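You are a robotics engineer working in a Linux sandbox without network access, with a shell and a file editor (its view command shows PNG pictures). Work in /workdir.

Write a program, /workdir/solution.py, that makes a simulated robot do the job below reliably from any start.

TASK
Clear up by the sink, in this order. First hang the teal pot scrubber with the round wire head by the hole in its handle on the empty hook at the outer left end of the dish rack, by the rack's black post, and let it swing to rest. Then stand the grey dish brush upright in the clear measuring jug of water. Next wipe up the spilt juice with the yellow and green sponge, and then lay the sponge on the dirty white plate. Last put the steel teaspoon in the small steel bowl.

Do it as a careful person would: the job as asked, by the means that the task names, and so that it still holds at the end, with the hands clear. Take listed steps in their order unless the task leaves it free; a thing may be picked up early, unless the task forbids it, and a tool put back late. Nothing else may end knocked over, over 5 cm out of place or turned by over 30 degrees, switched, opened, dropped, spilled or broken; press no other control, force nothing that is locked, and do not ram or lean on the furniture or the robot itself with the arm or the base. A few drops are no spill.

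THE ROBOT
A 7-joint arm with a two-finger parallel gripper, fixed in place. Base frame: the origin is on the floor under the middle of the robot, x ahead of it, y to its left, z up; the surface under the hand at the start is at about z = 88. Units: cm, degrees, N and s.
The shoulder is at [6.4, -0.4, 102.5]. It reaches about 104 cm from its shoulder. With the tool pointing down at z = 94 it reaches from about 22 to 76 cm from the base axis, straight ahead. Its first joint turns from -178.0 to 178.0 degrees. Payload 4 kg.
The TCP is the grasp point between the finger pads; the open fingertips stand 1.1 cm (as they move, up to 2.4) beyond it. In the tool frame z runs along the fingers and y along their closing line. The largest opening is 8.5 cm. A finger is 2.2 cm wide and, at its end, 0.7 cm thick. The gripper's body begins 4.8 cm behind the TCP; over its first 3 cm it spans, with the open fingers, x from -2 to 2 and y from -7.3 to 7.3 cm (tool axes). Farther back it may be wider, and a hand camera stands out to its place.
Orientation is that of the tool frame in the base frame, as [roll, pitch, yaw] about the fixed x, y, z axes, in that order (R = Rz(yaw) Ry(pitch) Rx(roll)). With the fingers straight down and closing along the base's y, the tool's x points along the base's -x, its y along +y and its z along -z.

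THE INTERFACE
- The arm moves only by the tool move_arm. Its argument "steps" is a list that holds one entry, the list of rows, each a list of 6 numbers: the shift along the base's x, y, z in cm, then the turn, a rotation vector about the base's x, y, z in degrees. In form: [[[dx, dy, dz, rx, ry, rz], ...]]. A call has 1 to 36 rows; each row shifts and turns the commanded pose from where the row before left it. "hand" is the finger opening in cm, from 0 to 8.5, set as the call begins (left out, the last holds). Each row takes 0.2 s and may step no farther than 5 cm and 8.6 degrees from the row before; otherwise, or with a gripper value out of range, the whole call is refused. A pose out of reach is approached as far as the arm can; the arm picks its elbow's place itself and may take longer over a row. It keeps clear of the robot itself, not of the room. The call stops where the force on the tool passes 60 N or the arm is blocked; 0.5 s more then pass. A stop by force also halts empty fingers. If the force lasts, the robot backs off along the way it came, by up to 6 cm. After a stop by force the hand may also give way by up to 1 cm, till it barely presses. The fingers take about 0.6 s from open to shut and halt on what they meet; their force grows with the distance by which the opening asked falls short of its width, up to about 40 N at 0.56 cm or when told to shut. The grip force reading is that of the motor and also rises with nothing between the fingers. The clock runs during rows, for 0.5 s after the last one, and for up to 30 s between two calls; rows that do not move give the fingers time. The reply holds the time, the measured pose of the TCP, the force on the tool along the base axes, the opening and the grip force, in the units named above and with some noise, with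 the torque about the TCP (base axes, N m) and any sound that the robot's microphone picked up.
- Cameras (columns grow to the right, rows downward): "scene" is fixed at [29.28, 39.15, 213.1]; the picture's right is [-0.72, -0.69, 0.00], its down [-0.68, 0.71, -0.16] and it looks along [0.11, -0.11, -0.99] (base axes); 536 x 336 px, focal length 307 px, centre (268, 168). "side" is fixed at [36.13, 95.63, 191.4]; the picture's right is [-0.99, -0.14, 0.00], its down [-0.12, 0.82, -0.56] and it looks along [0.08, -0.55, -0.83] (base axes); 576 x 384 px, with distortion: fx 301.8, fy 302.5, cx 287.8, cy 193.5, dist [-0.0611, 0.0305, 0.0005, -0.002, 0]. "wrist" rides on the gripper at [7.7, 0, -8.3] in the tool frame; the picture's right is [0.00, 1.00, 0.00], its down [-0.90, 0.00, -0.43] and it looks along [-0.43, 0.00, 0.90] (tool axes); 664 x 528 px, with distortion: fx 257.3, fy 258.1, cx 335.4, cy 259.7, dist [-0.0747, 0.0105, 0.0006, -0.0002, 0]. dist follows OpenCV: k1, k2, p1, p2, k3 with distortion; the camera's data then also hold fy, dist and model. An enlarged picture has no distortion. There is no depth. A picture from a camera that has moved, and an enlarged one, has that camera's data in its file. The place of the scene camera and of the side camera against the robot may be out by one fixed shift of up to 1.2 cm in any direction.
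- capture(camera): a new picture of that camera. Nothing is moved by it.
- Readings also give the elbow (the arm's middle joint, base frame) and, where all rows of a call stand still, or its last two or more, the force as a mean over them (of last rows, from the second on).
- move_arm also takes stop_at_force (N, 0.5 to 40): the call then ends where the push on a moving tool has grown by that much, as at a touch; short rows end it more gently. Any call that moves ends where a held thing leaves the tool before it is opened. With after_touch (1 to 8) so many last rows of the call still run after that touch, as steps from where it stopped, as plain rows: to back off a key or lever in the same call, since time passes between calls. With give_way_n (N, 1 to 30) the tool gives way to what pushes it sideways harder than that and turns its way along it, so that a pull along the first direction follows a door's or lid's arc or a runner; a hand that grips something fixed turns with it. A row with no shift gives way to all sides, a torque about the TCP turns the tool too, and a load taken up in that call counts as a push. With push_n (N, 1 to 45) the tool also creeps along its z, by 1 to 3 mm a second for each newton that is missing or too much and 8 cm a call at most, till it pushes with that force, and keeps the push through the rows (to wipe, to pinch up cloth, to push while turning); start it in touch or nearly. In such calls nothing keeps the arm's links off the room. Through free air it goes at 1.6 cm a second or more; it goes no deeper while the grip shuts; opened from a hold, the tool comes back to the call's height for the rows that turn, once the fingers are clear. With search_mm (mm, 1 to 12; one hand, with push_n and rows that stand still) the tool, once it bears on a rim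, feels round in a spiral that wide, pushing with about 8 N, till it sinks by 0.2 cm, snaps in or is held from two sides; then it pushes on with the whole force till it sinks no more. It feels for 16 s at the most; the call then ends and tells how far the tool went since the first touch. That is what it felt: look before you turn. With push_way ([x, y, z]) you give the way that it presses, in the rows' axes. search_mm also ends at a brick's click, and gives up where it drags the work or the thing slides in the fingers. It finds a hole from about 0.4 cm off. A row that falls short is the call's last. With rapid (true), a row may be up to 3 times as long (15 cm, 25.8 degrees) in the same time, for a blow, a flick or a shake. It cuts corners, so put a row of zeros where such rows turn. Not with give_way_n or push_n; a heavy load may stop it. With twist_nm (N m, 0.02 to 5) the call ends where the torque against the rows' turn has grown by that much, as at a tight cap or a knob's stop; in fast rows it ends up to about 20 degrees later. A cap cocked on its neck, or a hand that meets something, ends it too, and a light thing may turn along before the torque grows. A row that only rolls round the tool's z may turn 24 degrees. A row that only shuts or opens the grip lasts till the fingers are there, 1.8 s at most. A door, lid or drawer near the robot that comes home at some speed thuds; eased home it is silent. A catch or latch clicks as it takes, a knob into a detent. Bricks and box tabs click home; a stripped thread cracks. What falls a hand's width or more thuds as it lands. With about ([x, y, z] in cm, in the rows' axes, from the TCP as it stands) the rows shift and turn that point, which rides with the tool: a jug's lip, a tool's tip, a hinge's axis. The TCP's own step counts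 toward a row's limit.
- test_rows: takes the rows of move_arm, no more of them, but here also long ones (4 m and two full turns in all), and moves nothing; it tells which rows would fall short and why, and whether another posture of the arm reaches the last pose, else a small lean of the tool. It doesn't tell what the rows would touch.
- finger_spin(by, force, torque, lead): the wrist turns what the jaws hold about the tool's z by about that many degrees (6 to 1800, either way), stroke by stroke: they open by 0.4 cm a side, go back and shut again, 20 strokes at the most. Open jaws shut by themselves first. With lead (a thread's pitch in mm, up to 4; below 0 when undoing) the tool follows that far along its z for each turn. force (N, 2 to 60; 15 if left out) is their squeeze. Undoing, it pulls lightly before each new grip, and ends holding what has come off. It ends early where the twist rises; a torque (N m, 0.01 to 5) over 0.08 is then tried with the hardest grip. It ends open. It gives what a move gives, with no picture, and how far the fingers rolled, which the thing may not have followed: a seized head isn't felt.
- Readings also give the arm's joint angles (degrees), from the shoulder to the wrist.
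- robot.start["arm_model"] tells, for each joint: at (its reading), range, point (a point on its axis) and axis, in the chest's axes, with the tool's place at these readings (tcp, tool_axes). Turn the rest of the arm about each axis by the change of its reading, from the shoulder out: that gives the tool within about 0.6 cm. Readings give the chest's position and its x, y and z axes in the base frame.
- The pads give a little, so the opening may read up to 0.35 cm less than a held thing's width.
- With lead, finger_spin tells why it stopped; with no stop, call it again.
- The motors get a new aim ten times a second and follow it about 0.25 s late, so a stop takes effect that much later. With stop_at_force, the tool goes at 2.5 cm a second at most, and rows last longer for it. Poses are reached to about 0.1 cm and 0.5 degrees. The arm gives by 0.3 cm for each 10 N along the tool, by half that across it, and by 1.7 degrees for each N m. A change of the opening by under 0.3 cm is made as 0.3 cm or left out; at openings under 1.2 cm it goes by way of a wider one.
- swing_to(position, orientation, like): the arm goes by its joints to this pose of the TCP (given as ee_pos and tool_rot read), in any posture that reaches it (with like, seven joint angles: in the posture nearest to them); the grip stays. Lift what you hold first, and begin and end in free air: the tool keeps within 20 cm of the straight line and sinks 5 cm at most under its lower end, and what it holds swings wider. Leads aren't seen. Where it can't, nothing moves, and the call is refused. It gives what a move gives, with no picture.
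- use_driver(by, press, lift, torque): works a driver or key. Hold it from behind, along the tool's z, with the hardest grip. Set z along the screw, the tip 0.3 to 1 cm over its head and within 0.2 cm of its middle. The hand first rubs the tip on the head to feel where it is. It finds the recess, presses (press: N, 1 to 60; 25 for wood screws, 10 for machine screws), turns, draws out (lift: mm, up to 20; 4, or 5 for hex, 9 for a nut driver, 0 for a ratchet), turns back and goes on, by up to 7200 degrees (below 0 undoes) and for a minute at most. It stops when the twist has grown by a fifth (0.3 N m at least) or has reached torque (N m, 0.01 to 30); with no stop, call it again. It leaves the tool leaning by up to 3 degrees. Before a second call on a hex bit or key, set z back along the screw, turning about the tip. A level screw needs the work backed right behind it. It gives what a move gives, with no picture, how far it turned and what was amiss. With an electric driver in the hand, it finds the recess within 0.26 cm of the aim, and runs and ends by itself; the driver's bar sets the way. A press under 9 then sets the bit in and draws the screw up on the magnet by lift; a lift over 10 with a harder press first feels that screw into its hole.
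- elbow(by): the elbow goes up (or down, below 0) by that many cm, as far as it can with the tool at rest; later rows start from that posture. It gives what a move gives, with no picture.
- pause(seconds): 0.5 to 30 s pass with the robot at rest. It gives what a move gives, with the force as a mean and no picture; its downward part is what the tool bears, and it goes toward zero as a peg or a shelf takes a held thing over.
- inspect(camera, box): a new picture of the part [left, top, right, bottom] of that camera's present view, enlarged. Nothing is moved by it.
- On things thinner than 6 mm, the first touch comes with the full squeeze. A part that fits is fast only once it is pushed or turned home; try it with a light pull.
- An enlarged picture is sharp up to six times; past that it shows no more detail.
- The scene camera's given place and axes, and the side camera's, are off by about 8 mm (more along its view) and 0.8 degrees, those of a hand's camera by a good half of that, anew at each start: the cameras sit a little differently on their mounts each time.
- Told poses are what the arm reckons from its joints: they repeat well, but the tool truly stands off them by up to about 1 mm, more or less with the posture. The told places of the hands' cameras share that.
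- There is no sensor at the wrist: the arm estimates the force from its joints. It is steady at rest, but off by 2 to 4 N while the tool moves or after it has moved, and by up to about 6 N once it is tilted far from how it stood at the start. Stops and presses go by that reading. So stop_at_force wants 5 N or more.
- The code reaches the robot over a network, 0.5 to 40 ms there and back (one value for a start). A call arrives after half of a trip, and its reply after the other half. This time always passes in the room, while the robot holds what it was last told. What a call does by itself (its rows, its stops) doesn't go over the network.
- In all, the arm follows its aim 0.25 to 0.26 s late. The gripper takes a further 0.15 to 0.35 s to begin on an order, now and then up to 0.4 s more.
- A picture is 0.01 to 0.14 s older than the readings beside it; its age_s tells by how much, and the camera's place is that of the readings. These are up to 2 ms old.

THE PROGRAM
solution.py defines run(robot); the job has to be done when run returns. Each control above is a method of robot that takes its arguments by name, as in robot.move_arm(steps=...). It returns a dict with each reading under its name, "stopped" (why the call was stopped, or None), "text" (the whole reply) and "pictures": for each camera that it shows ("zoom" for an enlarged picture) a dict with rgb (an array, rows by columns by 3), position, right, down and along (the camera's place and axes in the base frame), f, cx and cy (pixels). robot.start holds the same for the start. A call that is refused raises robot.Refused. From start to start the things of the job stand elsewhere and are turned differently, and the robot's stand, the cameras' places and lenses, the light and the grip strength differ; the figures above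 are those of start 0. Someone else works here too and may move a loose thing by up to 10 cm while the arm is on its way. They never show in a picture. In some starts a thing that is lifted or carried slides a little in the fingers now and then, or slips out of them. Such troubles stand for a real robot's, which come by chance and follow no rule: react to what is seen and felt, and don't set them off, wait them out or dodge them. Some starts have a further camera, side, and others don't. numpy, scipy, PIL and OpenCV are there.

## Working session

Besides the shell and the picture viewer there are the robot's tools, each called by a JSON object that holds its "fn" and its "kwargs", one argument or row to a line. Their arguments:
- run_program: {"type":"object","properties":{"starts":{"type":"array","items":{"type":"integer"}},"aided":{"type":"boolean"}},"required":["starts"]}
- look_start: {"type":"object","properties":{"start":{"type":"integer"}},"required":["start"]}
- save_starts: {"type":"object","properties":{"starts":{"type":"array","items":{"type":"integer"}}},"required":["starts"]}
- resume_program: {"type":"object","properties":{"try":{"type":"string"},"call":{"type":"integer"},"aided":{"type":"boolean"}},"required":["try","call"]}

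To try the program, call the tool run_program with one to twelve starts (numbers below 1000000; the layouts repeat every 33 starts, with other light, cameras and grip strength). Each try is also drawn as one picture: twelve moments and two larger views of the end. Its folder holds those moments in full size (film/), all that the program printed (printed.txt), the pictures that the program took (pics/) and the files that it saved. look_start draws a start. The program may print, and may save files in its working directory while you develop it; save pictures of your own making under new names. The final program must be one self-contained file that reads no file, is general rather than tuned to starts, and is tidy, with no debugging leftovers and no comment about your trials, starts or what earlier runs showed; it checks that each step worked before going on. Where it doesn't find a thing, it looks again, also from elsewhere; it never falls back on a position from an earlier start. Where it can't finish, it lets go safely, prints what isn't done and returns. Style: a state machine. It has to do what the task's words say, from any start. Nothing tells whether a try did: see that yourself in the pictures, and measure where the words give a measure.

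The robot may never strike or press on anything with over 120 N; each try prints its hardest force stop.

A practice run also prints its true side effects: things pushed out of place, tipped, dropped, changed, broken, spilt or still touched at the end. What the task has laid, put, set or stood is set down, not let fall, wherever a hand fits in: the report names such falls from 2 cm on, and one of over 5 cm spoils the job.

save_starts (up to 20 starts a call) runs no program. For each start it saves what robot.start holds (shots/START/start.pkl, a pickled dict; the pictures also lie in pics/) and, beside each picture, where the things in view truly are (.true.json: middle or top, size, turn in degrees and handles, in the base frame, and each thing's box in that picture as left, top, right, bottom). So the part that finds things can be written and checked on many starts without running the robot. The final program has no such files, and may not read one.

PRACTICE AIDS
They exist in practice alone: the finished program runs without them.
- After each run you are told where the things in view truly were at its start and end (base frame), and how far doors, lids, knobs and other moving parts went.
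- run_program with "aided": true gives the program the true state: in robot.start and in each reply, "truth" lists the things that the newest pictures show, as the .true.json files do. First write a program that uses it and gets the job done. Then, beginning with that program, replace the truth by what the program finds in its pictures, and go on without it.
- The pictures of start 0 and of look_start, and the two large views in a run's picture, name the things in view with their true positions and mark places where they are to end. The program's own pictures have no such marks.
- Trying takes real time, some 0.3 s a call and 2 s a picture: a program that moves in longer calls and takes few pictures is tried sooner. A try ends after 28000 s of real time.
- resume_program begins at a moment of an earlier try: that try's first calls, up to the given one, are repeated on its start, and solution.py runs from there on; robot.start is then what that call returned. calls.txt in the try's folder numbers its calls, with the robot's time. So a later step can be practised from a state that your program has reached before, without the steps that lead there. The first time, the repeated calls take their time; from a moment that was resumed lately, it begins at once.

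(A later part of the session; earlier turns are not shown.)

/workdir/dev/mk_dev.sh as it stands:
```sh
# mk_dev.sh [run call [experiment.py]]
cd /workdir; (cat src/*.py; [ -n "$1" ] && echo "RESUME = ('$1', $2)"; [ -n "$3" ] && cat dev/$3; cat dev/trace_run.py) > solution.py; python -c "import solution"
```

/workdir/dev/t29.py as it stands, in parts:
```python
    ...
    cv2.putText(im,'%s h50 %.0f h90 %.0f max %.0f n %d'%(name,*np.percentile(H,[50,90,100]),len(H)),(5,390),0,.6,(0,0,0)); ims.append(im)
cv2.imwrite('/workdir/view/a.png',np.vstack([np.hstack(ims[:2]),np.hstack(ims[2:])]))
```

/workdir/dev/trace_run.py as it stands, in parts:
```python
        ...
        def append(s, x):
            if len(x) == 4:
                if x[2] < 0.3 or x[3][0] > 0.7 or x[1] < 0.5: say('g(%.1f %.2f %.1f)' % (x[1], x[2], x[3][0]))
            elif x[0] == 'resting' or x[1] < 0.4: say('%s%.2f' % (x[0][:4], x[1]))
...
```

{"fn": "run_program", "kwargs": {
  "starts": [124,125,126,127,128,129,130,131,132,133,134,135]
}}

```text
start 124: the program ran to its end; ended at 276 s after 164 calls; force stops 0; side effects: none; picture: runs/037_start124/film.png
truly, at the start (base frame, cm): pot scrubber middle [31.5, -7.1, 89.4], turned 0.0 degrees; can opener hook top [81.0, -17.0, 116.7], turned -90.0 degrees; dish brush middle [57.5, 22.2, 90.0], turned 1.0 degrees; sponge middle [50.0, 14.5, 89.6]; lunch plate middle [28.6, 32.7, 89.0], turned -103.0 degrees; teaspoon middle [21.2, 7.4, 88.7], turned -95.0 degrees; steel bowl middle [76.6, -30.0, 90.7], turned -90.0 degrees; plastic beaker middle [59.5, 4.6, 97.7], turned -90.0 degrees; measuring jug middle [53.4, -25.9, 95.2], turned -105.0 degrees; salt spoon middle [67.1, -4.3, 97.6], turned -115.0 degrees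; plastic beaker middle [59.5, 4.6, 94.3], turned -90.0 degrees; salt jar lid middle [67.1, -4.3, 98.3], turned -90.0 degrees; sugar jar lid middle [66.7, 2.7, 98.1], turned -90.0 degrees; rice bowl middle [74.6, -26.8, 128.1], turned -66.0 degrees; salt jar middle [67.1, -4.3, 93.2], turned -90.0 degrees; sugar jar middle [66.7, 2.7, 93.2], turned -90.0 degrees
truly, at the end (base frame, cm): pot scrubber middle [80.7, -16.9, 105.3], turned 86.0 degrees; can opener hook top [81.0, -17.0, 116.7], turned -90.0 degrees; dish brush middle [50.9, -23.6, 99.1], turned -19.0 degrees; sponge middle [28.8, 32.7, 90.2]; lunch plate middle [28.6, 32.7, 89.0], turned -103.0 degrees; teaspoon middle [76.2, -34.8, 92.1], turned 87.0 degrees; steel bowl middle [76.5, -30.8, 90.7], turned -94.0 degrees; measuring jug middle [53.4, -25.9, 95.2], turned -105.0 degrees; rice bowl middle [74.6, -26.8, 128.1], turned -66.0 degrees; patterned bowl middle [74.6, -30.9, 127.3], turned 94.0 degrees; marbled dish middle [75.3, -36.8, 128.6], turned 96.0 degrees; salt spoon middle [67.1, -4.3, 97.6], turned -115.0 degrees; salt jar lid middle [67.1, -4.3, 98.3], turned -90.0 degrees; plastic beaker middle [59.5, 4.6, 97.7], turned -90.0 degrees
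truly, parts that move: tap spout turns from 0 (shut) to 35 (open) degrees: 0 at the start, 0 to 0 on the way, 0 at the end; cutlery drawer slides from 0 (shut) to 420 (open) mm: 0 at the start, 0 to 0 on the way, 0 at the end; utensil drawer slides from 0 (shut) to 420 (open) mm: 0 at the start, 0 to 0 on the way, 0 at the end; spray bottle trigger turns from 0 (shut) to 20 (open) degrees: -0 at the start, -0 to -0 on the way, -0 at the end; tea drawer slides from 0 (shut) to 420 (open) mm: 0 at the start, 0 to 0 on the way, 0 at the end; tap lever turns from 0 (shut) to 48 (open) degrees: 0 at the start, 0 to 0 on the way, 0 at the end

start 125: the program ran to its end; ended at 341 s after 201 calls; force stops 0; side effects: none; picture: runs/037_start125/film.png
truly, at the start (base frame, cm): pot scrubber middle [22.9, -31.5, 89.4], turned -90.0 degrees; can opener hook top [13.0, -81.0, 116.7], turned 180.0 degrees; dish brush middle [68.7, -61.5, 90.0], turned -177.0 degrees; jug top [19.4, -50.6, 88.4], turned -174.0 degrees; sponge middle [48.9, -57.3, 89.6]; lunch plate middle [69.1, -31.8, 89.0], turned 147.0 degrees; teaspoon middle [42.1, -23.1, 88.7], turned 15.0 degrees; steel bowl middle [0.0, -76.6, 90.7], turned 180.0 degrees
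truly, at the end (base frame, cm): pot scrubber middle [13.1, -80.7, 105.3], turned -8.0 degrees; can opener hook top [13.0, -81.0, 116.7], turned 180.0 degrees; dish brush middle [20.7, -52.9, 99.8], turned 113.0 degrees; sponge middle [69.1, -31.7, 90.2]; lunch plate middle [69.1, -31.8, 89.0], turned 147.0 degrees; teaspoon middle [-2.8, -75.2, 91.8], turned 5.0 degrees; steel bowl middle [-0.2, -75.2, 90.7], turned 177.0 degrees; patterned bowl middle [-0.9, -74.6, 127.3], turned 4.0 degrees; rice bowl middle [3.1, -74.6, 128.1], turned -156.0 degrees; marbled dish middle [-6.9, -75.3, 128.6], turned 6.0 degrees; ribbed glass middle [-15.0, -79.4, 130.3], turned 180.0 degrees; measuring jug middle [17.9, -50.8, 95.2], turned -174.0 degrees
truly, parts that move: spray bottle trigger turns from 0 (shut) to 20 (open) degrees: -0 at the start, -0 to -0 on the way, -0 at the end; cutlery drawer slides from 0 (shut) to 420 (open) mm: 0 at the start, 0 to 0 on the way, 0 at the end; utensil drawer slides from 0 (shut) to 420 (open) mm: 0 at the start, 0 to 0 on the way, 0 at the end; kettle lid turns from 0 (shut) to 82 (open) degrees: -0 at the start, -0 to -0 on the way, -0 at the end; kettle switch turns from 0 (shut) to 14 (open) degrees: 0 at the start, 0 to 0 on the way, 0 at the end; tea drawer slides from 0 (shut) to 420 (open) mm: 0 at the start, 0 to 0 on the way, 0 at the end; tap spout turns from 0 (shut) to 35 (open) degrees: 0 at the start, 0 to 0 on the way, 0 at the end; tap lever turns from 0 (shut) to 48 (open) degrees: 0 at the start, 0 to 0 on the way, 0 at the end
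pick: the dish brush slipped out of the fingers

start 126: the program ran to its end; ended at 376 s after 210 calls; force stops 0; side effects: none; picture: runs/037_start126/film.png
truly, at the start (base frame, cm): pot scrubber middle [36.5, 12.9, 89.4], turned 0.0 degrees; can opener hook top [86.0, 3.0, 116.7], turned -90.0 degrees; dish brush middle [62.5, 42.2, 90.0], turned 1.0 degrees; sponge middle [57.9, 57.2, 89.6]; lunch plate middle [34.8, 52.9, 89.0], turned 86.0 degrees; teaspoon middle [29.8, 38.9, 88.7], turned 180.0 degrees; steel bowl middle [81.5, -10.0, 90.7], turned -90.0 degrees; plastic beaker middle [64.5, 24.6, 97.7], turned -90.0 degrees
truly, at the end (base frame, cm): pot scrubber middle [85.7, 3.1, 105.3], turned 90.0 degrees; can opener hook top [86.0, 3.0, 116.7], turned -90.0 degrees; dish brush middle [56.6, 9.7, 99.8], turned -91.0 degrees; sponge middle [35.0, 53.3, 90.2]; lunch plate middle [34.8, 52.9, 89.0], turned 86.0 degrees; teaspoon middle [79.6, -11.9, 91.9], turned 66.0 degrees; steel bowl middle [80.7, -9.4, 90.7], turned -89.0 degrees; patterned bowl middle [79.6, -10.9, 127.3], turned 94.0 degrees; rice bowl middle [79.6, -6.9, 128.1], turned -66.0 degrees; marbled dish middle [80.3, -16.8, 128.6], turned 96.0 degrees; measuring jug middle [56.2, 8.7, 95.2], turned 96.0 degrees; ribbed glass middle [84.4, -25.0, 130.3], turned -90.0 degrees
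truly, parts that move: cutlery drawer slides from 0 (shut) to 420 (open) mm: 0 at the start, 0 to 0 on the way, 0 at the end; utensil drawer slides from 0 (shut) to 420 (open) mm: 0 at the start, 0 to 0 on the way, 0 at the end; tap spout turns from 0 (shut) to 35 (open) degrees: 0 at the start, 0 to 0 on the way, 0 at the end; spray bottle trigger turns from 0 (shut) to 20 (open) degrees: -0 at the start, -0 to -0 on the way, -0 at the end; tea drawer slides from 0 (shut) to 420 (open) mm: 0 at the start, 0 to 0 on the way, 0 at the end; kettle switch turns from 0 (shut) to 14 (open) degrees: 0 at the start, 0 to 0 on the way, 0 at the end; tap lever turns from 0 (shut) to 48 (open) degrees: 0 at the start, 0 to 0 on the way, 0 at the end
hang: the hole missed the hook

start 127: the program ran to its end; ended at 285 s after 165 calls; force stops 0; side effects: none; picture: runs/037_start127/film.png
truly, at the start (base frame, cm): pot scrubber middle [42.1, -16.7, 89.4], turned -45.0 degrees; can opener hook top [70.0, -58.7, 116.7], turned -135.0 degrees; dish brush middle [81.1, -14.3, 90.0], turned -44.0 degrees; sponge middle [68.2, -15.1, 89.6]; lunch plate middle [72.6, 13.9, 89.0], turned 44.0 degrees; teaspoon middle [45.7, 3.1, 88.7], turned -136.0 degrees; steel bowl middle [57.7, -64.7, 90.7], turned -135.0 degrees; measuring jug middle [47.5, -35.5, 95.2], turned -164.0 degrees
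truly, at the end (base frame, cm): pot scrubber middle [69.8, -58.5, 105.3], turned 42.0 degrees; can opener hook top [70.0, -58.7, 116.7], turned -135.0 degrees; dish brush middle [46.6, -33.1, 99.1], turned -42.0 degrees; sponge middle [72.6, 14.3, 90.2]; lunch plate middle [72.6, 13.9, 89.0], turned 44.0 degrees; teaspoon middle [59.9, -62.0, 91.9], turned -151.0 degrees; steel bowl middle [57.2, -63.5, 90.7], turned -131.0 degrees; patterned bowl middle [55.7, -64.0, 127.3], turned 49.0 degrees; measuring jug middle [47.5, -35.5, 95.2], turned -164.0 degrees; rice bowl middle [58.5, -61.1, 128.1], turned -111.0 degrees
truly, parts that move: cutlery drawer slides from 0 (shut) to 420 (open) mm: 0 at the start, 0 to 0 on the way, 0 at the end; utensil drawer slides from 0 (shut) to 420 (open) mm: 0 at the start, 0 to 0 on the way, 0 at the end; spray bottle trigger turns from 0 (shut) to 20 (open) degrees: -0 at the start, -0 to -0 on the way, -0 at the end; tea drawer slides from 0 (shut) to 420 (open) mm: 0 at the start, 0 to 0 on the way, 0 at the end; tap spout turns from 0 (shut) to 35 (open) degrees: 0 at the start, 0 to 0 on the way, 0 at the end
pick: the dish brush is no longer where it was

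start 128: the program ran to its end; ended at 279 s after 169 calls; force stops 0; side effects: none; picture: runs/037_start128/film.png
truly, at the start (base frame, cm): pot scrubber middle [31.5, -7.1, 89.4], turned 0.0 degrees; can opener hook top [81.0, -17.0, 116.7], turned -90.0 degrees; dish brush middle [57.5, 40.5, 90.0], turned 66.0 degrees; sponge middle [50.0, 14.5, 89.6]; lunch plate middle [30.5, 33.7, 89.0], turned 98.0 degrees; teaspoon middle [21.9, 1.1, 88.7], turned 110.0 degrees; steel bowl middle [76.6, -30.0, 90.7], turned -90.0 degrees; plastic beaker middle [59.5, 4.6, 97.7], turned -90.0 degrees
truly, at the end (base frame, cm): pot scrubber middle [80.7, -16.9, 105.3], turned 82.0 degrees; can opener hook top [81.0, -17.0, 116.7], turned -90.0 degrees; dish brush middle [54.6, -17.8, 99.1], turned -14.0 degrees; sponge middle [30.7, 34.0, 90.2]; lunch plate middle [30.5, 33.7, 89.0], turned 98.0 degrees; teaspoon middle [76.5, -33.7, 91.9], turned 101.0 degrees; steel bowl middle [76.4, -30.7, 90.7], turned -92.0 degrees; rice bowl middle [74.6, -26.8, 128.1], turned -66.0 degrees; patterned bowl middle [74.6, -30.9, 127.3], turned 94.0 degrees; marbled dish middle [75.3, -36.8, 128.6], turned 96.0 degrees; measuring jug middle [57.2, -19.8, 95.2], turned -105.0 degrees
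truly, parts that move: tap spout turns from 0 (shut) to 35 (open) degrees: 0 at the start, 0 to 0 on the way, 0 at the end; cutlery drawer slides from 0 (shut) to 420 (open) mm: 0 at the start, 0 to 0 on the way, 0 at the end; utensil drawer slides from 0 (shut) to 420 (open) mm: 0 at the start, 0 to 0 on the way, 0 at the end; spray bottle trigger turns from 0 (shut) to 20 (open) degrees: -0 at the start, -0 to -0 on the way, -0 at the end; tea drawer slides from 0 (shut) to 420 (open) mm: 0 at the start, 0 to 0 on the way, 0 at the end; kettle switch turns from 0 (shut) to 14 (open) degrees: 0 at the start, 0 to 0 on the way, 0 at the end; tap lever turns from 0 (shut) to 48 (open) degrees: 0 at the start, 0 to 0 on the way, 0 at the end

start 129: the program ran to its end; ended at 297 s after 178 calls; force stops 0; side effects: none; picture: runs/037_start129/film.png
truly, at the start (base frame, cm): pot scrubber middle [36.5, 7.9, 89.4], turned 0.0 degrees; can opener hook top [86.0, -2.0, 116.7], turned -90.0 degrees; dish brush middle [62.5, 37.2, 90.0], turned 1.0 degrees; sponge middle [55.0, 29.5, 89.6]; lunch plate middle [46.0, 53.0, 89.0], turned -82.0 degrees; teaspoon middle [25.4, 31.9, 88.7], turned -90.0 degrees; steel bowl middle [81.5, -15.0, 90.7], turned -90.0 degrees; plastic beaker middle [64.5, 19.6, 97.7], turned -90.0 degrees; plastic beaker middle [64.5, 19.6, 94.3], turned -90.0 degrees; measuring jug middle [57.3, -9.3, 95.2], turned 175.0 degrees; salt spoon middle [72.1, 10.7, 97.6], turned -115.0 degrees; salt jar lid middle [72.1, 10.7, 98.3], turned -90.0 degrees; sugar jar lid middle [71.7, 17.7, 98.1], turned -90.0 degrees
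truly, at the end (base frame, cm): pot scrubber middle [85.7, -2.0, 105.3], turned 82.0 degrees; can opener hook top [86.0, -2.0, 116.7], turned -90.0 degrees; dish brush middle [56.0, -8.2, 99.1], turned -31.0 degrees; sponge middle [46.4, 52.9, 90.2]; lunch plate middle [46.0, 53.0, 89.0], turned -82.0 degrees; teaspoon middle [82.4, -18.7, 92.1], turned 106.0 degrees; steel bowl middle [81.5, -15.0, 90.7], turned -90.0 degrees; measuring jug middle [57.3, -9.3, 95.2], turned 175.0 degrees; rice bowl middle [79.6, -11.9, 128.1], turned -66.0 degrees; patterned bowl middle [79.6, -15.9, 127.3], turned 94.0 degrees; marbled dish middle [80.3, -21.8, 128.6], turned 96.0 degrees
truly, parts that move: cutlery drawer slides from 0 (shut) to 420 (open) mm: 0 at the start, 0 to 0 on the way, 0 at the end; utensil drawer slides from 0 (shut) to 420 (open) mm: 0 at the start, 0 to 0 on the way, 0 at the end; spray bottle trigger turns from 0 (shut) to 20 (open) degrees: -0 at the start, -0 to -0 on the way, -0 at the end; tea drawer slides from 0 (shut) to 420 (open) mm: 0 at the start, 0 to 0 on the way, 0 at the end; kettle switch turns from 0 (shut) to 14 (open) degrees: 0 at the start, 0 to 0 on the way, 0 at the end; tap spout turns from 0 (shut) to 35 (open) degrees: 0 at the start, 0 to 0 on the way, 0 at the end; tap lever turns from 0 (shut) to 48 (open) degrees: 0 at the start, 0 to 0 on the way, 0 at the end
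pick: the pot scrubber is no longer where it was

start 130: the program ran to its end; ended at 279 s after 162 calls; force stops 0; side effects: none; picture: runs/037_start130/film.png
truly, at the start (base frame, cm): pot scrubber middle [41.5, 17.9, 89.4], turned 0.0 degrees; can opener hook top [91.0, 8.0, 116.7], turned -90.0 degrees; dish brush middle [67.5, 47.2, 90.0], turned 1.0 degrees; sponge middle [65.2, 63.7, 89.6]; lunch plate middle [41.0, 59.3, 89.0], turned 162.0 degrees; teaspoon middle [32.1, 25.5, 88.7], turned 87.0 degrees; steel bowl middle [86.5, -5.0, 90.7], turned -90.0 degrees
truly, at the end (base frame, cm): pot scrubber middle [90.6, 8.1, 105.3], turned 79.0 degrees; can opener hook top [91.0, 8.0, 116.7], turned -90.0 degrees; dish brush middle [69.6, 7.0, 99.8], turned -141.0 degrees; sponge middle [40.9, 59.2, 90.2]; lunch plate middle [41.0, 59.3, 89.0], turned 162.0 degrees; teaspoon middle [85.8, -2.9, 91.2], turned -107.0 degrees; steel bowl middle [85.2, -4.7, 90.7], turned -88.0 degrees; patterned bowl middle [84.6, -5.9, 127.3], turned 94.0 degrees; measuring jug middle [68.2, 4.1, 95.2], turned -67.0 degrees; rice bowl middle [84.6, -1.9, 128.1], turned -66.0 degrees; marbled dish middle [85.3, -11.8, 128.6], turned 96.0 degrees
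truly, parts that move: cutlery drawer slides from 0 (shut) to 420 (open) mm: 0 at the start, 0 to 0 on the way, 0 at the end; utensil drawer slides from 0 (shut) to 420 (open) mm: 0 at the start, 0 to 0 on the way, 0 at the end; spray bottle trigger turns from 0 (shut) to 20 (open) degrees: -0 at the start, -0 to -0 on the way, -0 at the end; tea drawer slides from 0 (shut) to 420 (open) mm: 0 at the start, 0 to 0 on the way, 0 at the end; kettle switch turns from 0 (shut) to 14 (open) degrees: 0 at the start, 0 to 0 on the way, 0 at the end; tap spout turns from 0 (shut) to 35 (open) degrees: 0 at the start, 0 to 0 on the way, 0 at the end

start 131: the program ran to its end; ended at 289 s after 163 calls; force stops 0; side effects: none; picture: runs/037_start131/film.png
truly, at the start (base frame, cm): pot scrubber middle [41.5, 17.9, 89.4], turned 0.0 degrees; can opener hook top [91.0, 8.0, 116.7], turned -90.0 degrees; dish brush middle [67.5, 47.2, 90.0], turned 1.0 degrees; sponge middle [67.9, 57.7, 89.6]; lunch plate middle [42.0, 57.0, 89.0], turned -90.0 degrees; teaspoon middle [32.3, 35.1, 88.7], turned 75.0 degrees; steel bowl middle [86.5, -5.0, 90.7], turned -90.0 degrees; measuring jug middle [57.7, 15.0, 95.2], turned -167.0 degrees
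truly, at the end (base frame, cm): pot scrubber middle [90.7, 8.0, 105.3], turned 96.0 degrees; can opener hook top [91.0, 8.0, 116.7], turned -90.0 degrees; dish brush middle [59.6, 17.7, 99.8], turned -94.0 degrees; sponge middle [42.1, 57.4, 90.2]; lunch plate middle [42.0, 57.0, 89.0], turned -90.0 degrees; teaspoon middle [85.3, -7.6, 91.8], turned 89.0 degrees; steel bowl middle [85.1, -5.1, 90.7], turned -97.0 degrees; patterned bowl middle [84.6, -5.9, 127.3], turned 94.0 degrees; marbled dish middle [85.3, -11.8, 128.6], turned 96.0 degrees; rice bowl middle [84.6, -1.9, 128.1], turned -66.0 degrees; measuring jug middle [57.7, 14.9, 95.2], turned -167.0 degrees
truly, parts that move: cutlery drawer slides from 0 (shut) to 420 (open) mm: 0 at the start, 0 to 0 on the way, 0 at the end; utensil drawer slides from 0 (shut) to 420 (open) mm: 0 at the start, 0 to 0 on the way, 0 at the end; tap spout turns from 0 (shut) to 35 (open) degrees: 0 at the start, 0 to 0 on the way, 0 at the end; spray bottle trigger turns from 0 (shut) to 20 (open) degrees: -0 at the start, -0 to -0 on the way, -0 at the end; tea drawer slides from 0 (shut) to 420 (open) mm: 0 at the start, 0 to 0 on the way, 0 at the end; kettle switch turns from 0 (shut) to 14 (open) degrees: 0 at the start, 0 to 0 on the way, 0 at the end; tap lever turns from 0 (shut) to 48 (open) degrees: 0 at the start, 0 to 0 on the way, 0 at the end

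start 132: the program ran to its end; ended at 334 s after 195 calls; force stops 0; side effects: none; picture: runs/037_start132/film.png
truly, at the start (base frame, cm): pot scrubber middle [36.5, 17.9, 89.4], turned 0.0 degrees; can opener hook top [86.0, 8.0, 116.7], turned -90.0 degrees; dish brush middle [62.5, 47.2, 90.0], turned 1.0 degrees; sponge middle [55.0, 39.5, 89.6]; lunch plate middle [35.2, 64.2, 89.0], turned -67.0 degrees; teaspoon middle [28.4, 32.8, 88.7], turned -78.0 degrees; steel bowl middle [81.5, -5.0, 90.7], turned -90.0 degrees; measuring jug middle [56.9, 1.7, 95.2], turned -157.0 degrees; rice bowl middle [79.6, -1.9, 128.1], turned -66.0 degrees; patterned bowl middle [79.6, -5.9, 127.3], turned 94.0 degrees; marbled dish middle [80.3, -11.8, 128.6], turned 96.0 degrees
truly, at the end (base frame, cm): pot scrubber middle [85.7, 7.9, 105.3], turned 93.0 degrees; can opener hook top [86.0, 8.0, 116.7], turned -90.0 degrees; dish brush middle [55.6, 3.9, 99.1], turned -35.0 degrees; sponge middle [35.6, 64.2, 90.2]; lunch plate middle [35.2, 64.2, 89.0], turned -67.0 degrees; teaspoon middle [81.1, -7.6, 91.8], turned 93.0 degrees; steel bowl middle [80.3, -5.3, 90.7], turned -94.0 degrees; measuring jug middle [56.9, 1.7, 95.2], turned -157.0 degrees; patterned bowl middle [79.6, -5.9, 127.3], turned 94.0 degrees; rice bowl middle [79.6, -1.9, 128.1], turned -66.0 degrees; marbled dish middle [80.3, -11.8, 128.6], turned 96.0 degrees; ribbed glass middle [84.4, -20.0, 130.3], turned -90.0 degrees
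truly, parts that move: cutlery drawer slides from 0 (shut) to 420 (open) mm: 0 at the start, 0 to 0 on the way, 0 at the end; utensil drawer slides from 0 (shut) to 420 (open) mm: 0 at the start, 0 to 0 on the way, 0 at the end; spray bottle trigger turns from 0 (shut) to 20 (open) degrees: -0 at the start, -0 to -0 on the way, -0 at the end; tea drawer slides from 0 (shut) to 420 (open) mm: 0 at the start, 0 to 0 on the way, 0 at the end; kettle switch turns from 0 (shut) to 14 (open) degrees: 0 at the start, 0 to 0 on the way, 0 at the end; tap spout turns from 0 (shut) to 35 (open) degrees: 0 at the start, 0 to 0 on the way, 0 at the end; tap lever turns from 0 (shut) to 48 (open) degrees: 0 at the start, 0 to 0 on the way, 0 at the end
pick: the pot scrubber is no longer where it was
pick: the dish brush slipped out of the fingers

start 133: the program ran to its end; ended at 310 s after 184 calls; force stops 0; side effects: none; picture: runs/037_start133/film.png
truly, at the start (base frame, cm): pot scrubber middle [36.5, 17.9, 89.4], turned 0.0 degrees; can opener hook top [86.0, 8.0, 116.7], turned -90.0 degrees; dish brush middle [65.8, 51.4, 90.0], turned 89.0 degrees; sponge middle [54.3, 47.6, 89.6]; lunch plate middle [34.1, 60.3, 89.0], turned 87.0 degrees; teaspoon middle [27.3, 31.0, 88.7], turned 79.0 degrees; steel bowl middle [81.6, -5.0, 90.7], turned -90.0 degrees; measuring jug middle [55.3, -1.2, 95.2], turned 78.0 degrees; rice bowl middle [79.6, -1.8, 128.1], turned -66.0 degrees; patterned bowl middle [79.6, -5.9, 127.3], turned 94.0 degrees
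truly, at the end (base frame, cm): pot scrubber middle [85.8, 8.0, 105.3], turned 89.0 degrees; can opener hook top [86.0, 8.0, 116.7], turned -90.0 degrees; dish brush middle [52.3, -1.5, 99.2], turned -24.0 degrees; sponge middle [34.3, 60.4, 90.2]; lunch plate middle [34.1, 60.3, 89.0], turned 87.0 degrees; teaspoon middle [82.0, -7.8, 91.9], turned 102.0 degrees; steel bowl middle [81.5, -5.0, 90.7], turned -90.0 degrees; measuring jug middle [55.3, -1.2, 95.2], turned 78.0 degrees; patterned bowl middle [79.6, -5.9, 127.3], turned 94.0 degrees; rice bowl middle [79.6, -1.8, 128.1], turned -66.0 degrees; marbled dish middle [80.3, -11.8, 128.6], turned 96.0 degrees; ribbed glass middle [84.4, -20.0, 130.3], turned -90.0 degrees; tap spout middle [79.2, -29.5, 114.0], turned to 0.0 degrees (shut 0.0, open 35.0)
truly, parts that move: tap spout turns from 0 (shut) to 35 (open) degrees: 0 at the start, 0 to 0 on the way, 0 at the end; cutlery drawer slides from 0 (shut) to 420 (open) mm: 0 at the start, 0 to 0 on the way, 0 at the end; utensil drawer slides from 0 (shut) to 420 (open) mm: 0 at the start, 0 to 0 on the way, 0 at the end; spray bottle trigger turns from 0 (shut) to 20 (open) degrees: -0 at the start, -0 to -0 on the way, -0 at the end; tea drawer slides from 0 (shut) to 420 (open) mm: 0 at the start, 0 to 0 on the way, 0 at the end; kettle switch turns from 0 (shut) to 14 (open) degrees: 0 at the start, 0 to 0 on the way, 0 at the end; tap lever turns from 0 (shut) to 48 (open) degrees: 0 at the start, 0 to 0 on the way, 0 at the end

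start 134: the program ran to its end; ended at 272 s after 160 calls; force stops 0; side effects: none; picture: runs/037_start134/film.png
truly, at the start (base frame, cm): pot scrubber middle [41.5, 17.9, 89.4], turned 0.0 degrees; can opener hook top [91.0, 8.0, 116.7], turned -90.0 degrees; dish brush middle [67.5, 47.2, 90.0], turned 1.0 degrees; sponge middle [64.0, 39.5, 89.6]; lunch plate middle [59.1, 63.2, 89.0], turned -86.0 degrees; teaspoon middle [32.5, 30.0, 88.7], turned -93.0 degrees; steel bowl middle [86.6, -5.0, 90.7], turned -90.0 degrees; measuring jug middle [57.0, 11.9, 95.2], turned -58.0 degrees; plastic beaker middle [69.5, 29.6, 97.7], turned -90.0 degrees; plastic beaker middle [69.5, 29.6, 94.3], turned -90.0 degrees; salt spoon middle [77.1, 20.7, 97.6], turned -115.0 degrees; salt jar lid middle [77.1, 20.7, 98.3], turned -90.0 degrees; sugar jar lid middle [76.7, 27.7, 98.1], turned -90.0 degrees
truly, at the end (base frame, cm): pot scrubber middle [90.7, 8.1, 105.3], turned 82.0 degrees; can opener hook top [91.0, 8.0, 116.7], turned -90.0 degrees; dish brush middle [57.9, 15.0, 99.8], turned -131.0 degrees; sponge middle [59.1, 63.2, 90.2]; lunch plate middle [59.1, 63.2, 89.0], turned -86.0 degrees; teaspoon middle [87.3, -8.6, 92.1], turned 101.0 degrees; steel bowl middle [86.6, -5.0, 90.7], turned -90.0 degrees; measuring jug middle [57.0, 11.9, 95.2], turned -58.0 degrees; patterned bowl middle [84.6, -5.9, 127.3], turned 94.0 degrees; marbled dish middle [85.3, -11.8, 128.6], turned 96.0 degrees; rice bowl middle [84.6, -1.8, 128.1], turned -66.0 degrees
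truly, parts that move: cutlery drawer slides from 0 (shut) to 420 (open) mm: 0 at the start, 0 to 0 on the way, 0 at the end; utensil drawer slides from 0 (shut) to 420 (open) mm: 0 at the start, 0 to 0 on the way, 0 at the end; spray bottle trigger turns from 0 (shut) to 20 (open) degrees: -0 at the start, -0 to -0 on the way, -0 at the end; tea drawer slides from 0 (shut) to 420 (open) mm: 0 at the start, 0 to 0 on the way, 0 at the end; kettle switch turns from 0 (shut) to 14 (open) degrees: 0 at the start, 0 to 0 on the way, 0 at the end; tap spout turns from 0 (shut) to 35 (open) degrees: 0 at the start, 0 to 0 on the way, 0 at the end; tap lever turns from 0 (shut) to 48 (open) degrees: 0 at the start, 0 to 0 on the way, 0 at the end

start 135: the program ran to its end; ended at 289 s after 180 calls; force stops 0; side effects: none; picture: runs/037_start135/film.png
truly, at the start (base frame, cm): pot scrubber middle [36.5, 12.9, 89.4], turned 0.0 degrees; can opener hook top [86.0, 3.0, 116.7], turned -90.0 degrees; dish brush middle [62.5, 42.2, 90.0], turned 1.0 degrees; sponge middle [60.4, 52.5, 89.6]; lunch plate middle [36.0, 57.5, 89.0], turned 10.0 degrees; teaspoon middle [29.2, 32.6, 88.7], turned 53.0 degrees; steel bowl middle [81.5, -10.0, 90.7], turned -90.0 degrees; plastic beaker middle [64.5, 24.6, 97.7], turned -90.0 degrees; plastic beaker middle [64.5, 24.6, 94.3], turned -90.0 degrees; sugar jar lid middle [71.7, 22.7, 98.1], turned -90.0 degrees; salt spoon middle [72.1, 15.7, 97.6], turned -115.0 degrees; salt jar lid middle [72.1, 15.7, 98.3], turned -90.0 degrees
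truly, at the end (base frame, cm): pot scrubber middle [85.7, 3.0, 105.3], turned 86.0 degrees; can opener hook top [86.0, 3.0, 116.7], turned -90.0 degrees; dish brush middle [57.3, -2.6, 99.1], turned -24.0 degrees; sponge middle [36.0, 57.9, 90.2]; lunch plate middle [36.0, 57.5, 89.0], turned 10.0 degrees; teaspoon middle [80.1, -11.7, 91.7], turned 85.0 degrees; steel bowl middle [80.1, -9.6, 90.7], turned -92.0 degrees; measuring jug middle [59.9, -2.6, 95.2], turned 96.0 degrees; patterned bowl middle [79.6, -10.9, 127.3], turned 94.0 degrees; rice bowl middle [79.6, -6.9, 128.1], turned -66.0 degrees; marbled dish middle [80.3, -16.8, 128.6], turned 96.0 degrees; tap spout middle [79.2, -34.5, 114.0], turned to 0.0 degrees (shut 0.0, open 35.0); ribbed glass middle [84.4, -25.0, 130.3], turned -90.0 degrees
truly, parts that move: tap spout turns from 0 (shut) to 35 (open) degrees: 0 at the start, 0 to 0 on the way, 0 at the end; cutlery drawer slides from 0 (shut) to 420 (open) mm: 0 at the start, 0 to 0 on the way, 0 at the end; utensil drawer slides from 0 (shut) to 420 (open) mm: 0 at the start, 0 to 0 on the way, 0 at the end; spray bottle trigger turns from 0 (shut) to 20 (open) degrees: -0 at the start, -0 to -0 on the way, -0 at the end; tea drawer slides from 0 (shut) to 420 (open) mm: 0 at the start, 0 to 0 on the way, 0 at the end; kettle switch turns from 0 (shut) to 14 (open) degrees: 0 at the start, 0 to 0 on the way, 0 at the end; tap lever turns from 0 (shut) to 48 (open) degrees: 0 at the start, 0 to 0 on the way, 0 at the end
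```

```bash
cd /workdir; cp solution.py dev/final_v2.py; python - <<'E'
import cv2,glob,numpy as np
ims=[]
for s in range(124,136):
    f=sorted(glob.glob(f'runs/037_start{s}/film/*.png'))[-1]; im=cv2.imread(f); 
    if s==124: print(im.shape, cv2.imread(f'runs/037_start{s}/film.png').shape, glob.glob(f'runs/037_start{s}/*'))
    im=cv2.resize(im,(520,int(520*im.shape[0]/im.shape[1])),interpolation=cv2.INTER_AREA); cv2.putText(im,str(s),(5,20),0,.7,(0,255,255),2); ims.append(im)
cv2.imwrite('view/a.png',np.vstack([np.hstack(ims[i:i+3]) for i in range(0,12,3)]))
E
```

```text
(400, 640, 3) (1000, 1280, 3) ['runs/037_start124/film', 'runs/037_start124/calls.txt', 'runs/037_start124/solution.py', 'runs/037_start124/printed.txt', 'runs/037_start124/pics', 'runs/037_start124/film.png']
```

View /workdir/view/a.png

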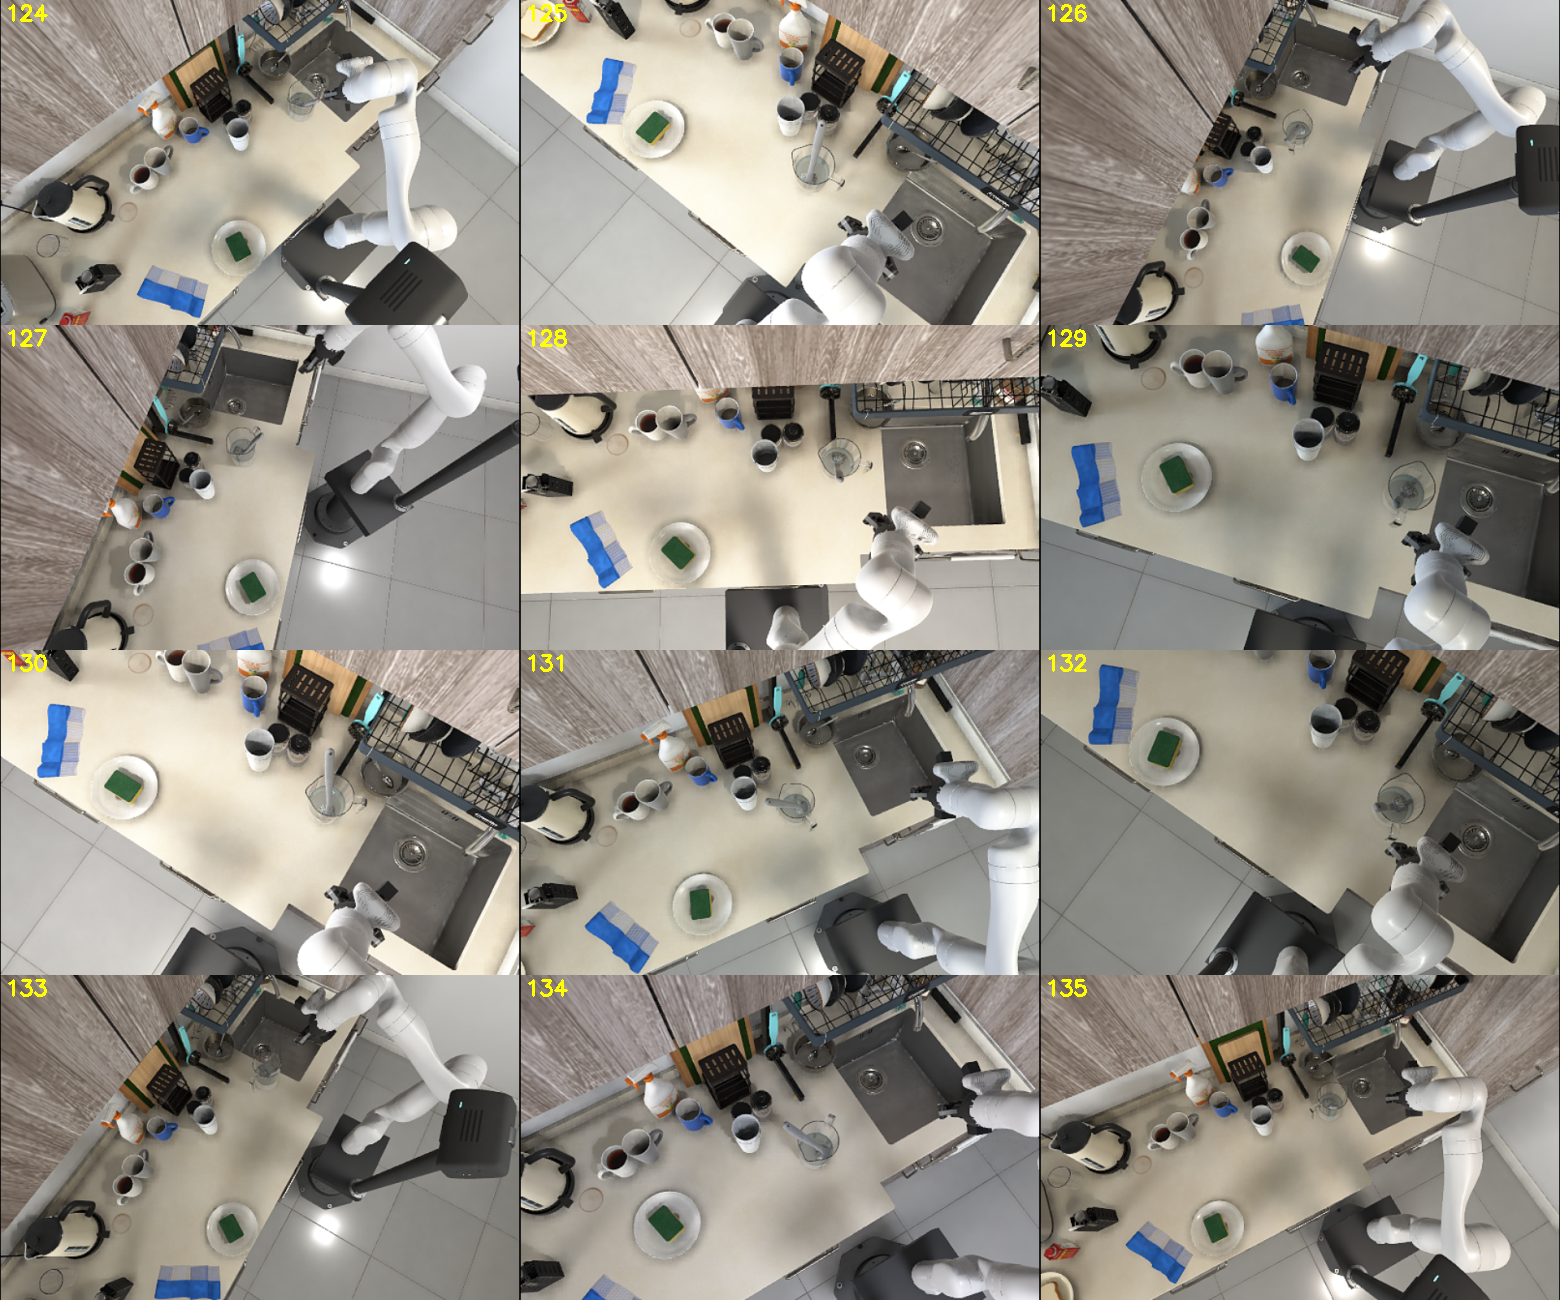

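View /workdir/runs/037_start126/film.png

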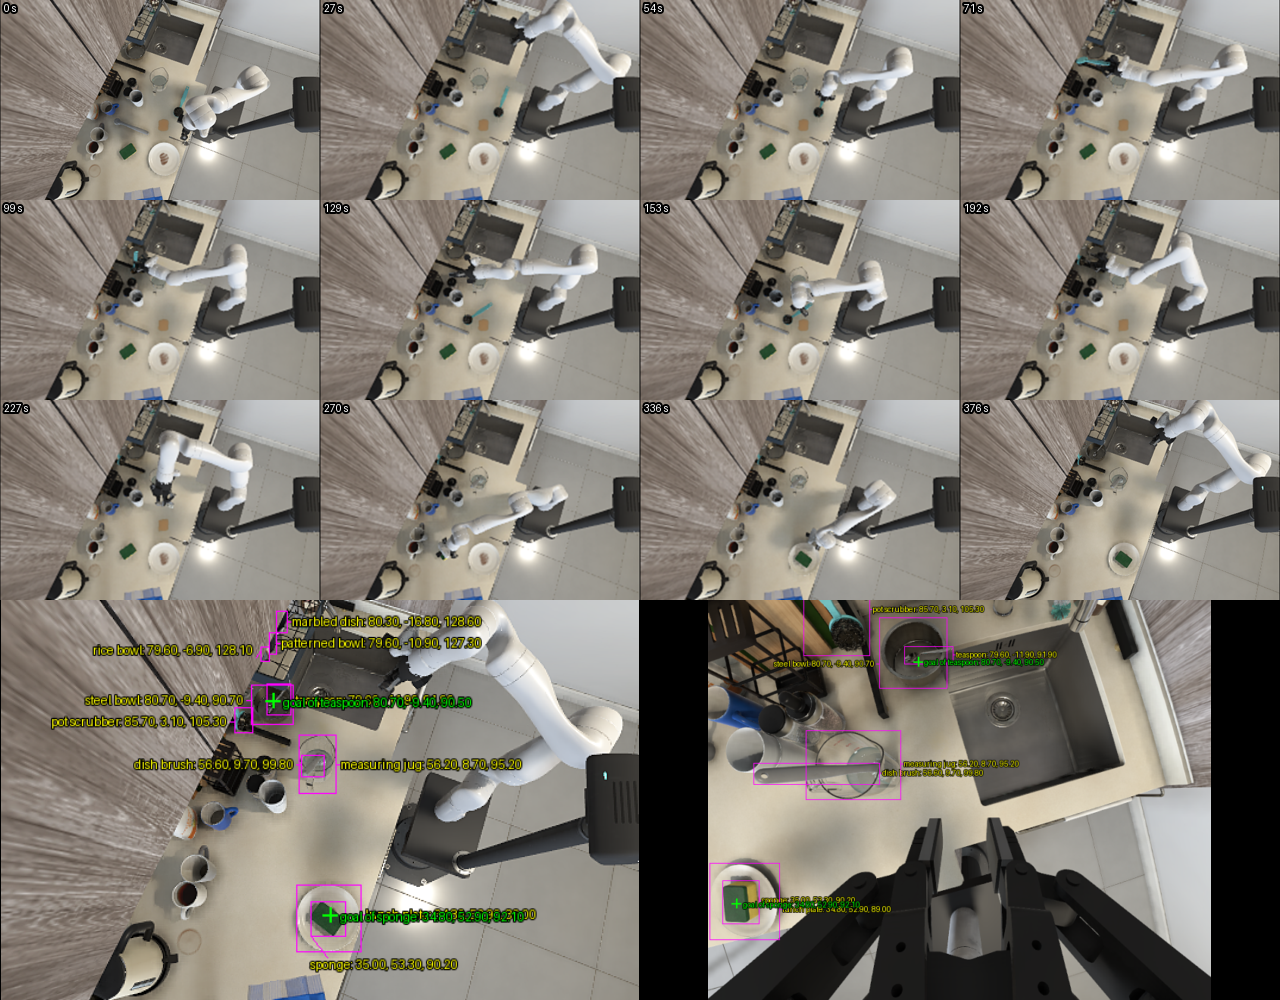

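```bash
cd /workdir; sed -n 18,75p runs/037_start126/calls.txt | tr '\n' ';'; ls runs/037_start126/pics | grep png | head -30 | tr '\n' ' '; cat runs/037_start126/pics/$(ls runs/037_start126/pics | grep json | sed -n 12p)
```

```text
18 36.5 s move_arm;19 36.5 s inspect;20 37.7 s move_arm;21 37.7 s inspect;22 42.5 s swing_to;23 44.8 s swing_to;24 47.3 s swing_to;25 49.0 s swing_to;26 50.7 s swing_to;27 52.4 s move_arm;28 52.5 s capture;29 54.4 s move_arm;30 56.7 s move_arm;31 56.8 s capture;32 58.5 s move_arm;33 59.5 s pause;34 61.1 s move_arm;35 61.1 s capture;36 64.8 s swing_to;37 67.1 s swing_to;38 69.1 s swing_to;39 70.7 s swing_to;40 72.9 s swing_to;41 72.9 s capture;42 74.0 s move_arm;43 74.0 s capture;44 75.4 s move_arm;45 81.0 s move_arm;46 84.1 s move_arm;47 89.8 s move_arm;48 91.8 s move_arm;49 92.9 s swing_to;50 93.0 s capture;51 98.7 s swing_to;52 100.9 s swing_to;53 102.4 s swing_to;54 103.8 s swing_to;55 105.9 s swing_to;56 108.3 s swing_to;57 110.7 s swing_to;58 114.4 s move_arm;59 116.1 s move_arm;60 117.0 s move_arm;61 118.1 s move_arm;62 119.9 s move_arm;63 121.0 s move_arm;64 122.8 s swing_to;65 124.8 s swing_to;66 126.9 s swing_to;67 128.9 s swing_to;68 131.6 s swing_to;69 133.4 s swing_to;70 133.5 s inspect;71 134.4 s move_arm;72 134.4 s inspect;73 135.6 s move_arm;74 135.7 s inspect;75 139.7 s swing_to;000_scene.png 000_side.png 000_wrist.png 009_wrist.png 011_wrist.png 013_wrist.png 021_zoom.png 023_zoom.png 025_zoom.png 034_wrist.png 038_wrist.png 043_wrist.png 051_wrist.png 053_wrist.png 062_wrist.png 087_zoom.png 089_zoom.png 091_zoom.png 100_wrist.png 104_wrist.png 107_wrist.png 112_wrist.png 119_wrist.png 121_wrist.png 131_wrist.png 134_wrist.png 136_wrist.png 145_wrist.png 148_wrist.png 153_wrist.png {"position": [36.75, 3.72, 104.6], "right":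 [-1.0, -0.0061, -0.0036], "down": [-0.0071, 0.9021, 0.4315], "along": [0.0007, 0.4315, -0.9021], "f": 257.3, "cx": 335.4, "cy": 259.7, "fy": 258.1, "dist": [-0.0747, 0.0105, 0.0006, -0.0002, 0], "model": "radial", "age_s": 0.14}
```

```bash
cd /workdir; python - <<'E'
import cv2,numpy as np
ims=[]
for n in ('043','051','053','062','112','119'):
    im=cv2.imread(f'runs/037_start126/pics/{n}_wrist.png')[:420,130:530].copy(); cv2.putText(im,n,(5,20),0,.7,(0,255,255),2); ims.append(im)
cv2.imwrite('view/a.png',np.vstack([np.hstack(ims[i:i+3]) for i in range(0,6,3)]))
E
```

```text
(no output)
```

View /workdir/view/a.png

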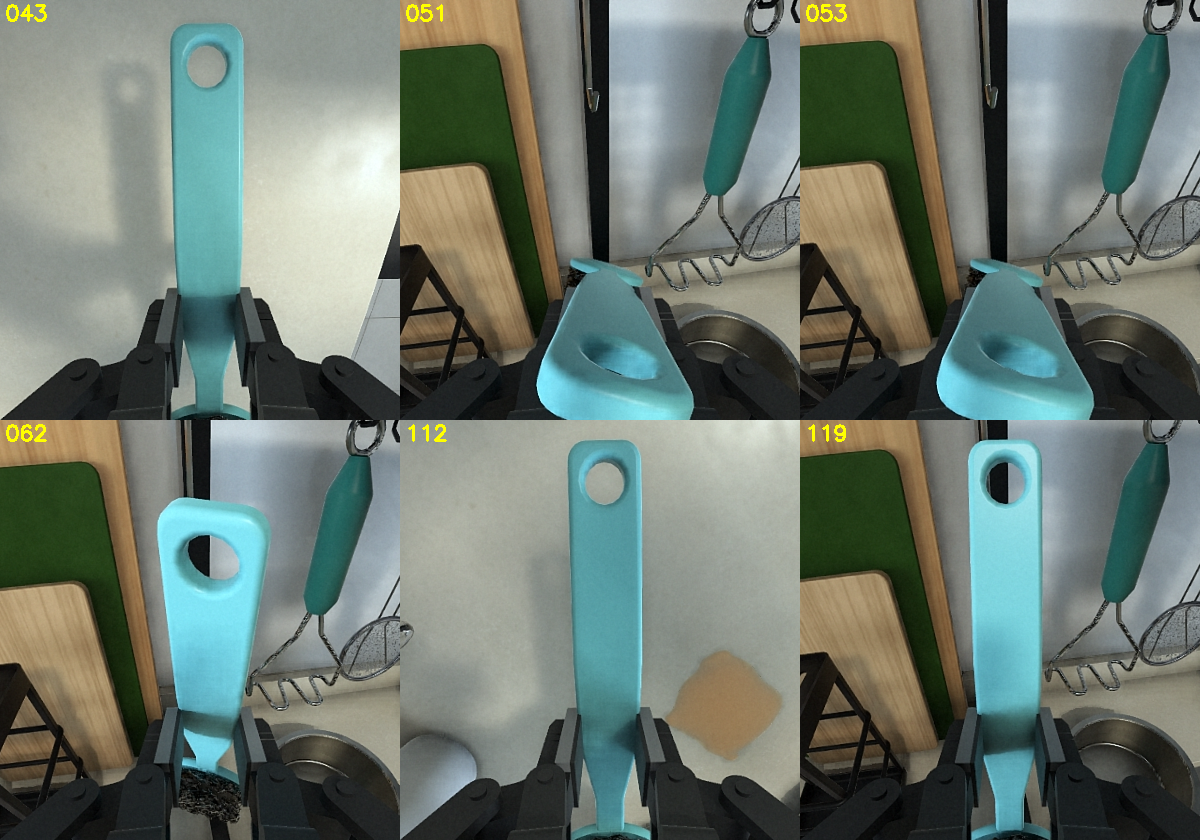

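```bash
cd /workdir; sh dev/mk_dev.sh; cat runs/0{2[7-9],3[0-6]}*/printed.txt | grep -o "\(pot \|dish\)[01]\.[0-9]*" | sort | uniq -c; cat runs/0{2[7-9],3[0-6]}*/printed.txt | grep -o "slid([0-9.,]*)" | sort -t, -k2 -n | tr '\n' ' '
```

```text
      2 dish0.32
      1 dish0.33
      1 dish0.37
      1 dish0.38
      2 dish0.39
      1 dish0.40
slid(1.4,0) slid(0.9,1) slid(1.0,1) slid(1.0,1) slid(1.2,1) slid(0.8,2) slid(1.0,2) slid(1.1,2) slid(1.1,2) slid(1.3,2) slid(1.4,2) slid(1.5,2) slid(1.7,2) slid(2.0,2) slid(0.8,3) slid(0.9,3) slid(1.0,3) slid(1.2,3) slid(1.2,3) slid(1.2,3) slid(1.4,3) slid(1.5,3) slid(1.5,3) slid(0.8,4) slid(0.9,4) slid(1.0,4) slid(1.1,4) slid(1.1,4) slid(1.1,4) slid(1.6,4) slid(0.9,5) slid(0.9,5) slid(1.2,5) slid(1.2,5) slid(1.2,5) slid(1.3,5) slid(1.3,5) slid(0.3,6) slid(1.1,6) slid(1.1,6) slid(1.5,6) slid(3.3,6) slid(0.6,7) slid(0.7,7) slid(0.2,8) slid(0.5,8) slid(0.9,8) slid(1.1,8) slid(1.2,8) slid(0.7,10) slid(0.3,13) slid(2.2,14) slid(1.3,16) slid(1.1,24) slid(1.8,24) 
```

{"fn": "run_program", "kwargs": {
  "starts": [126],
  "aided": true
}}

```text
start 126: the program ran to its end; ended at 273 s after 154 calls; force stops 0; side effects: none; picture: runs/038_start126/film.png
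truly, at the start (base frame, cm): pot scrubber middle [36.5, 12.9, 89.4], turned 0.0 degrees; can opener hook top [86.0, 3.0, 116.7], turned -90.0 degrees; dish brush middle [62.5, 42.2, 90.0], turned 1.0 degrees; sponge middle [57.9, 57.2, 89.6]; lunch plate middle [34.8, 52.9, 89.0], turned 86.0 degrees; teaspoon middle [29.8, 38.9, 88.7], turned 180.0 degrees; steel bowl middle [81.5, -10.0, 90.7], turned -90.0 degrees; plastic beaker middle [64.5, 24.6, 97.7], turned -90.0 degrees
truly, at the end (base frame, cm): pot scrubber middle [85.7, 2.9, 105.3], turned 92.0 degrees; can opener hook top [86.0, 3.0, 116.7], turned -90.0 degrees; dish brush middle [56.4, 9.8, 99.8], turned -86.0 degrees; sponge middle [35.0, 53.3, 90.2]; lunch plate middle [34.8, 52.9, 89.0], turned 86.0 degrees; teaspoon middle [80.5, -12.9, 91.9], turned 67.0 degrees; steel bowl middle [81.5, -10.0, 90.7], turned -90.0 degrees; patterned bowl middle [79.6, -10.9, 127.3], turned 94.0 degrees; rice bowl middle [79.6, -6.9, 128.1], turned -66.0 degrees; measuring jug middle [55.9, 8.7, 95.2], turned 92.0 degrees; marbled dish middle [80.3, -16.8, 128.6], turned 96.0 degrees; ribbed glass middle [84.4, -25.0, 130.3], turned -90.0 degrees
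truly, parts that move: tap spout turns from 0 (shut) to 35 (open) degrees: 0 at the start, 0 to 0 on the way, 0 at the end; cutlery drawer slides from 0 (shut) to 420 (open) mm: 0 at the start, 0 to 0 on the way, 0 at the end; utensil drawer slides from 0 (shut) to 420 (open) mm: 0 at the start, 0 to 0 on the way, 0 at the end; spray bottle trigger turns from 0 (shut) to 20 (open) degrees: -0 at the start, -0 to -0 on the way, -0 at the end; tea drawer slides from 0 (shut) to 420 (open) mm: 0 at the start, 0 to 0 on the way, 0 at the end; kettle switch turns from 0 (shut) to 14 (open) degrees: 0 at the start, 0 to 0 on the way, 0 at the end; tap lever turns from 0 (shut) to 48 (open) degrees: 0 at the start, 0 to 0 on the way, 0 at the end
SURVEY@0 FIND_HOOK@12 PICK@22 HANG@36 CHECK@52 PICK@58 slid(1.3,2) STAND@73 dish0.39 slid(0.9,2) dish0.37 CHECK@89 rest0.46 PICK@92 WIPE@103 CHECK@113 LAY@115 CHECK@124 rest0.81 PICK@127 PUT@136 g(0.7 0.26 0.1) CHECK@148 rest0.53 PARK@150 tilt 59 clock 273 cpu 26
```

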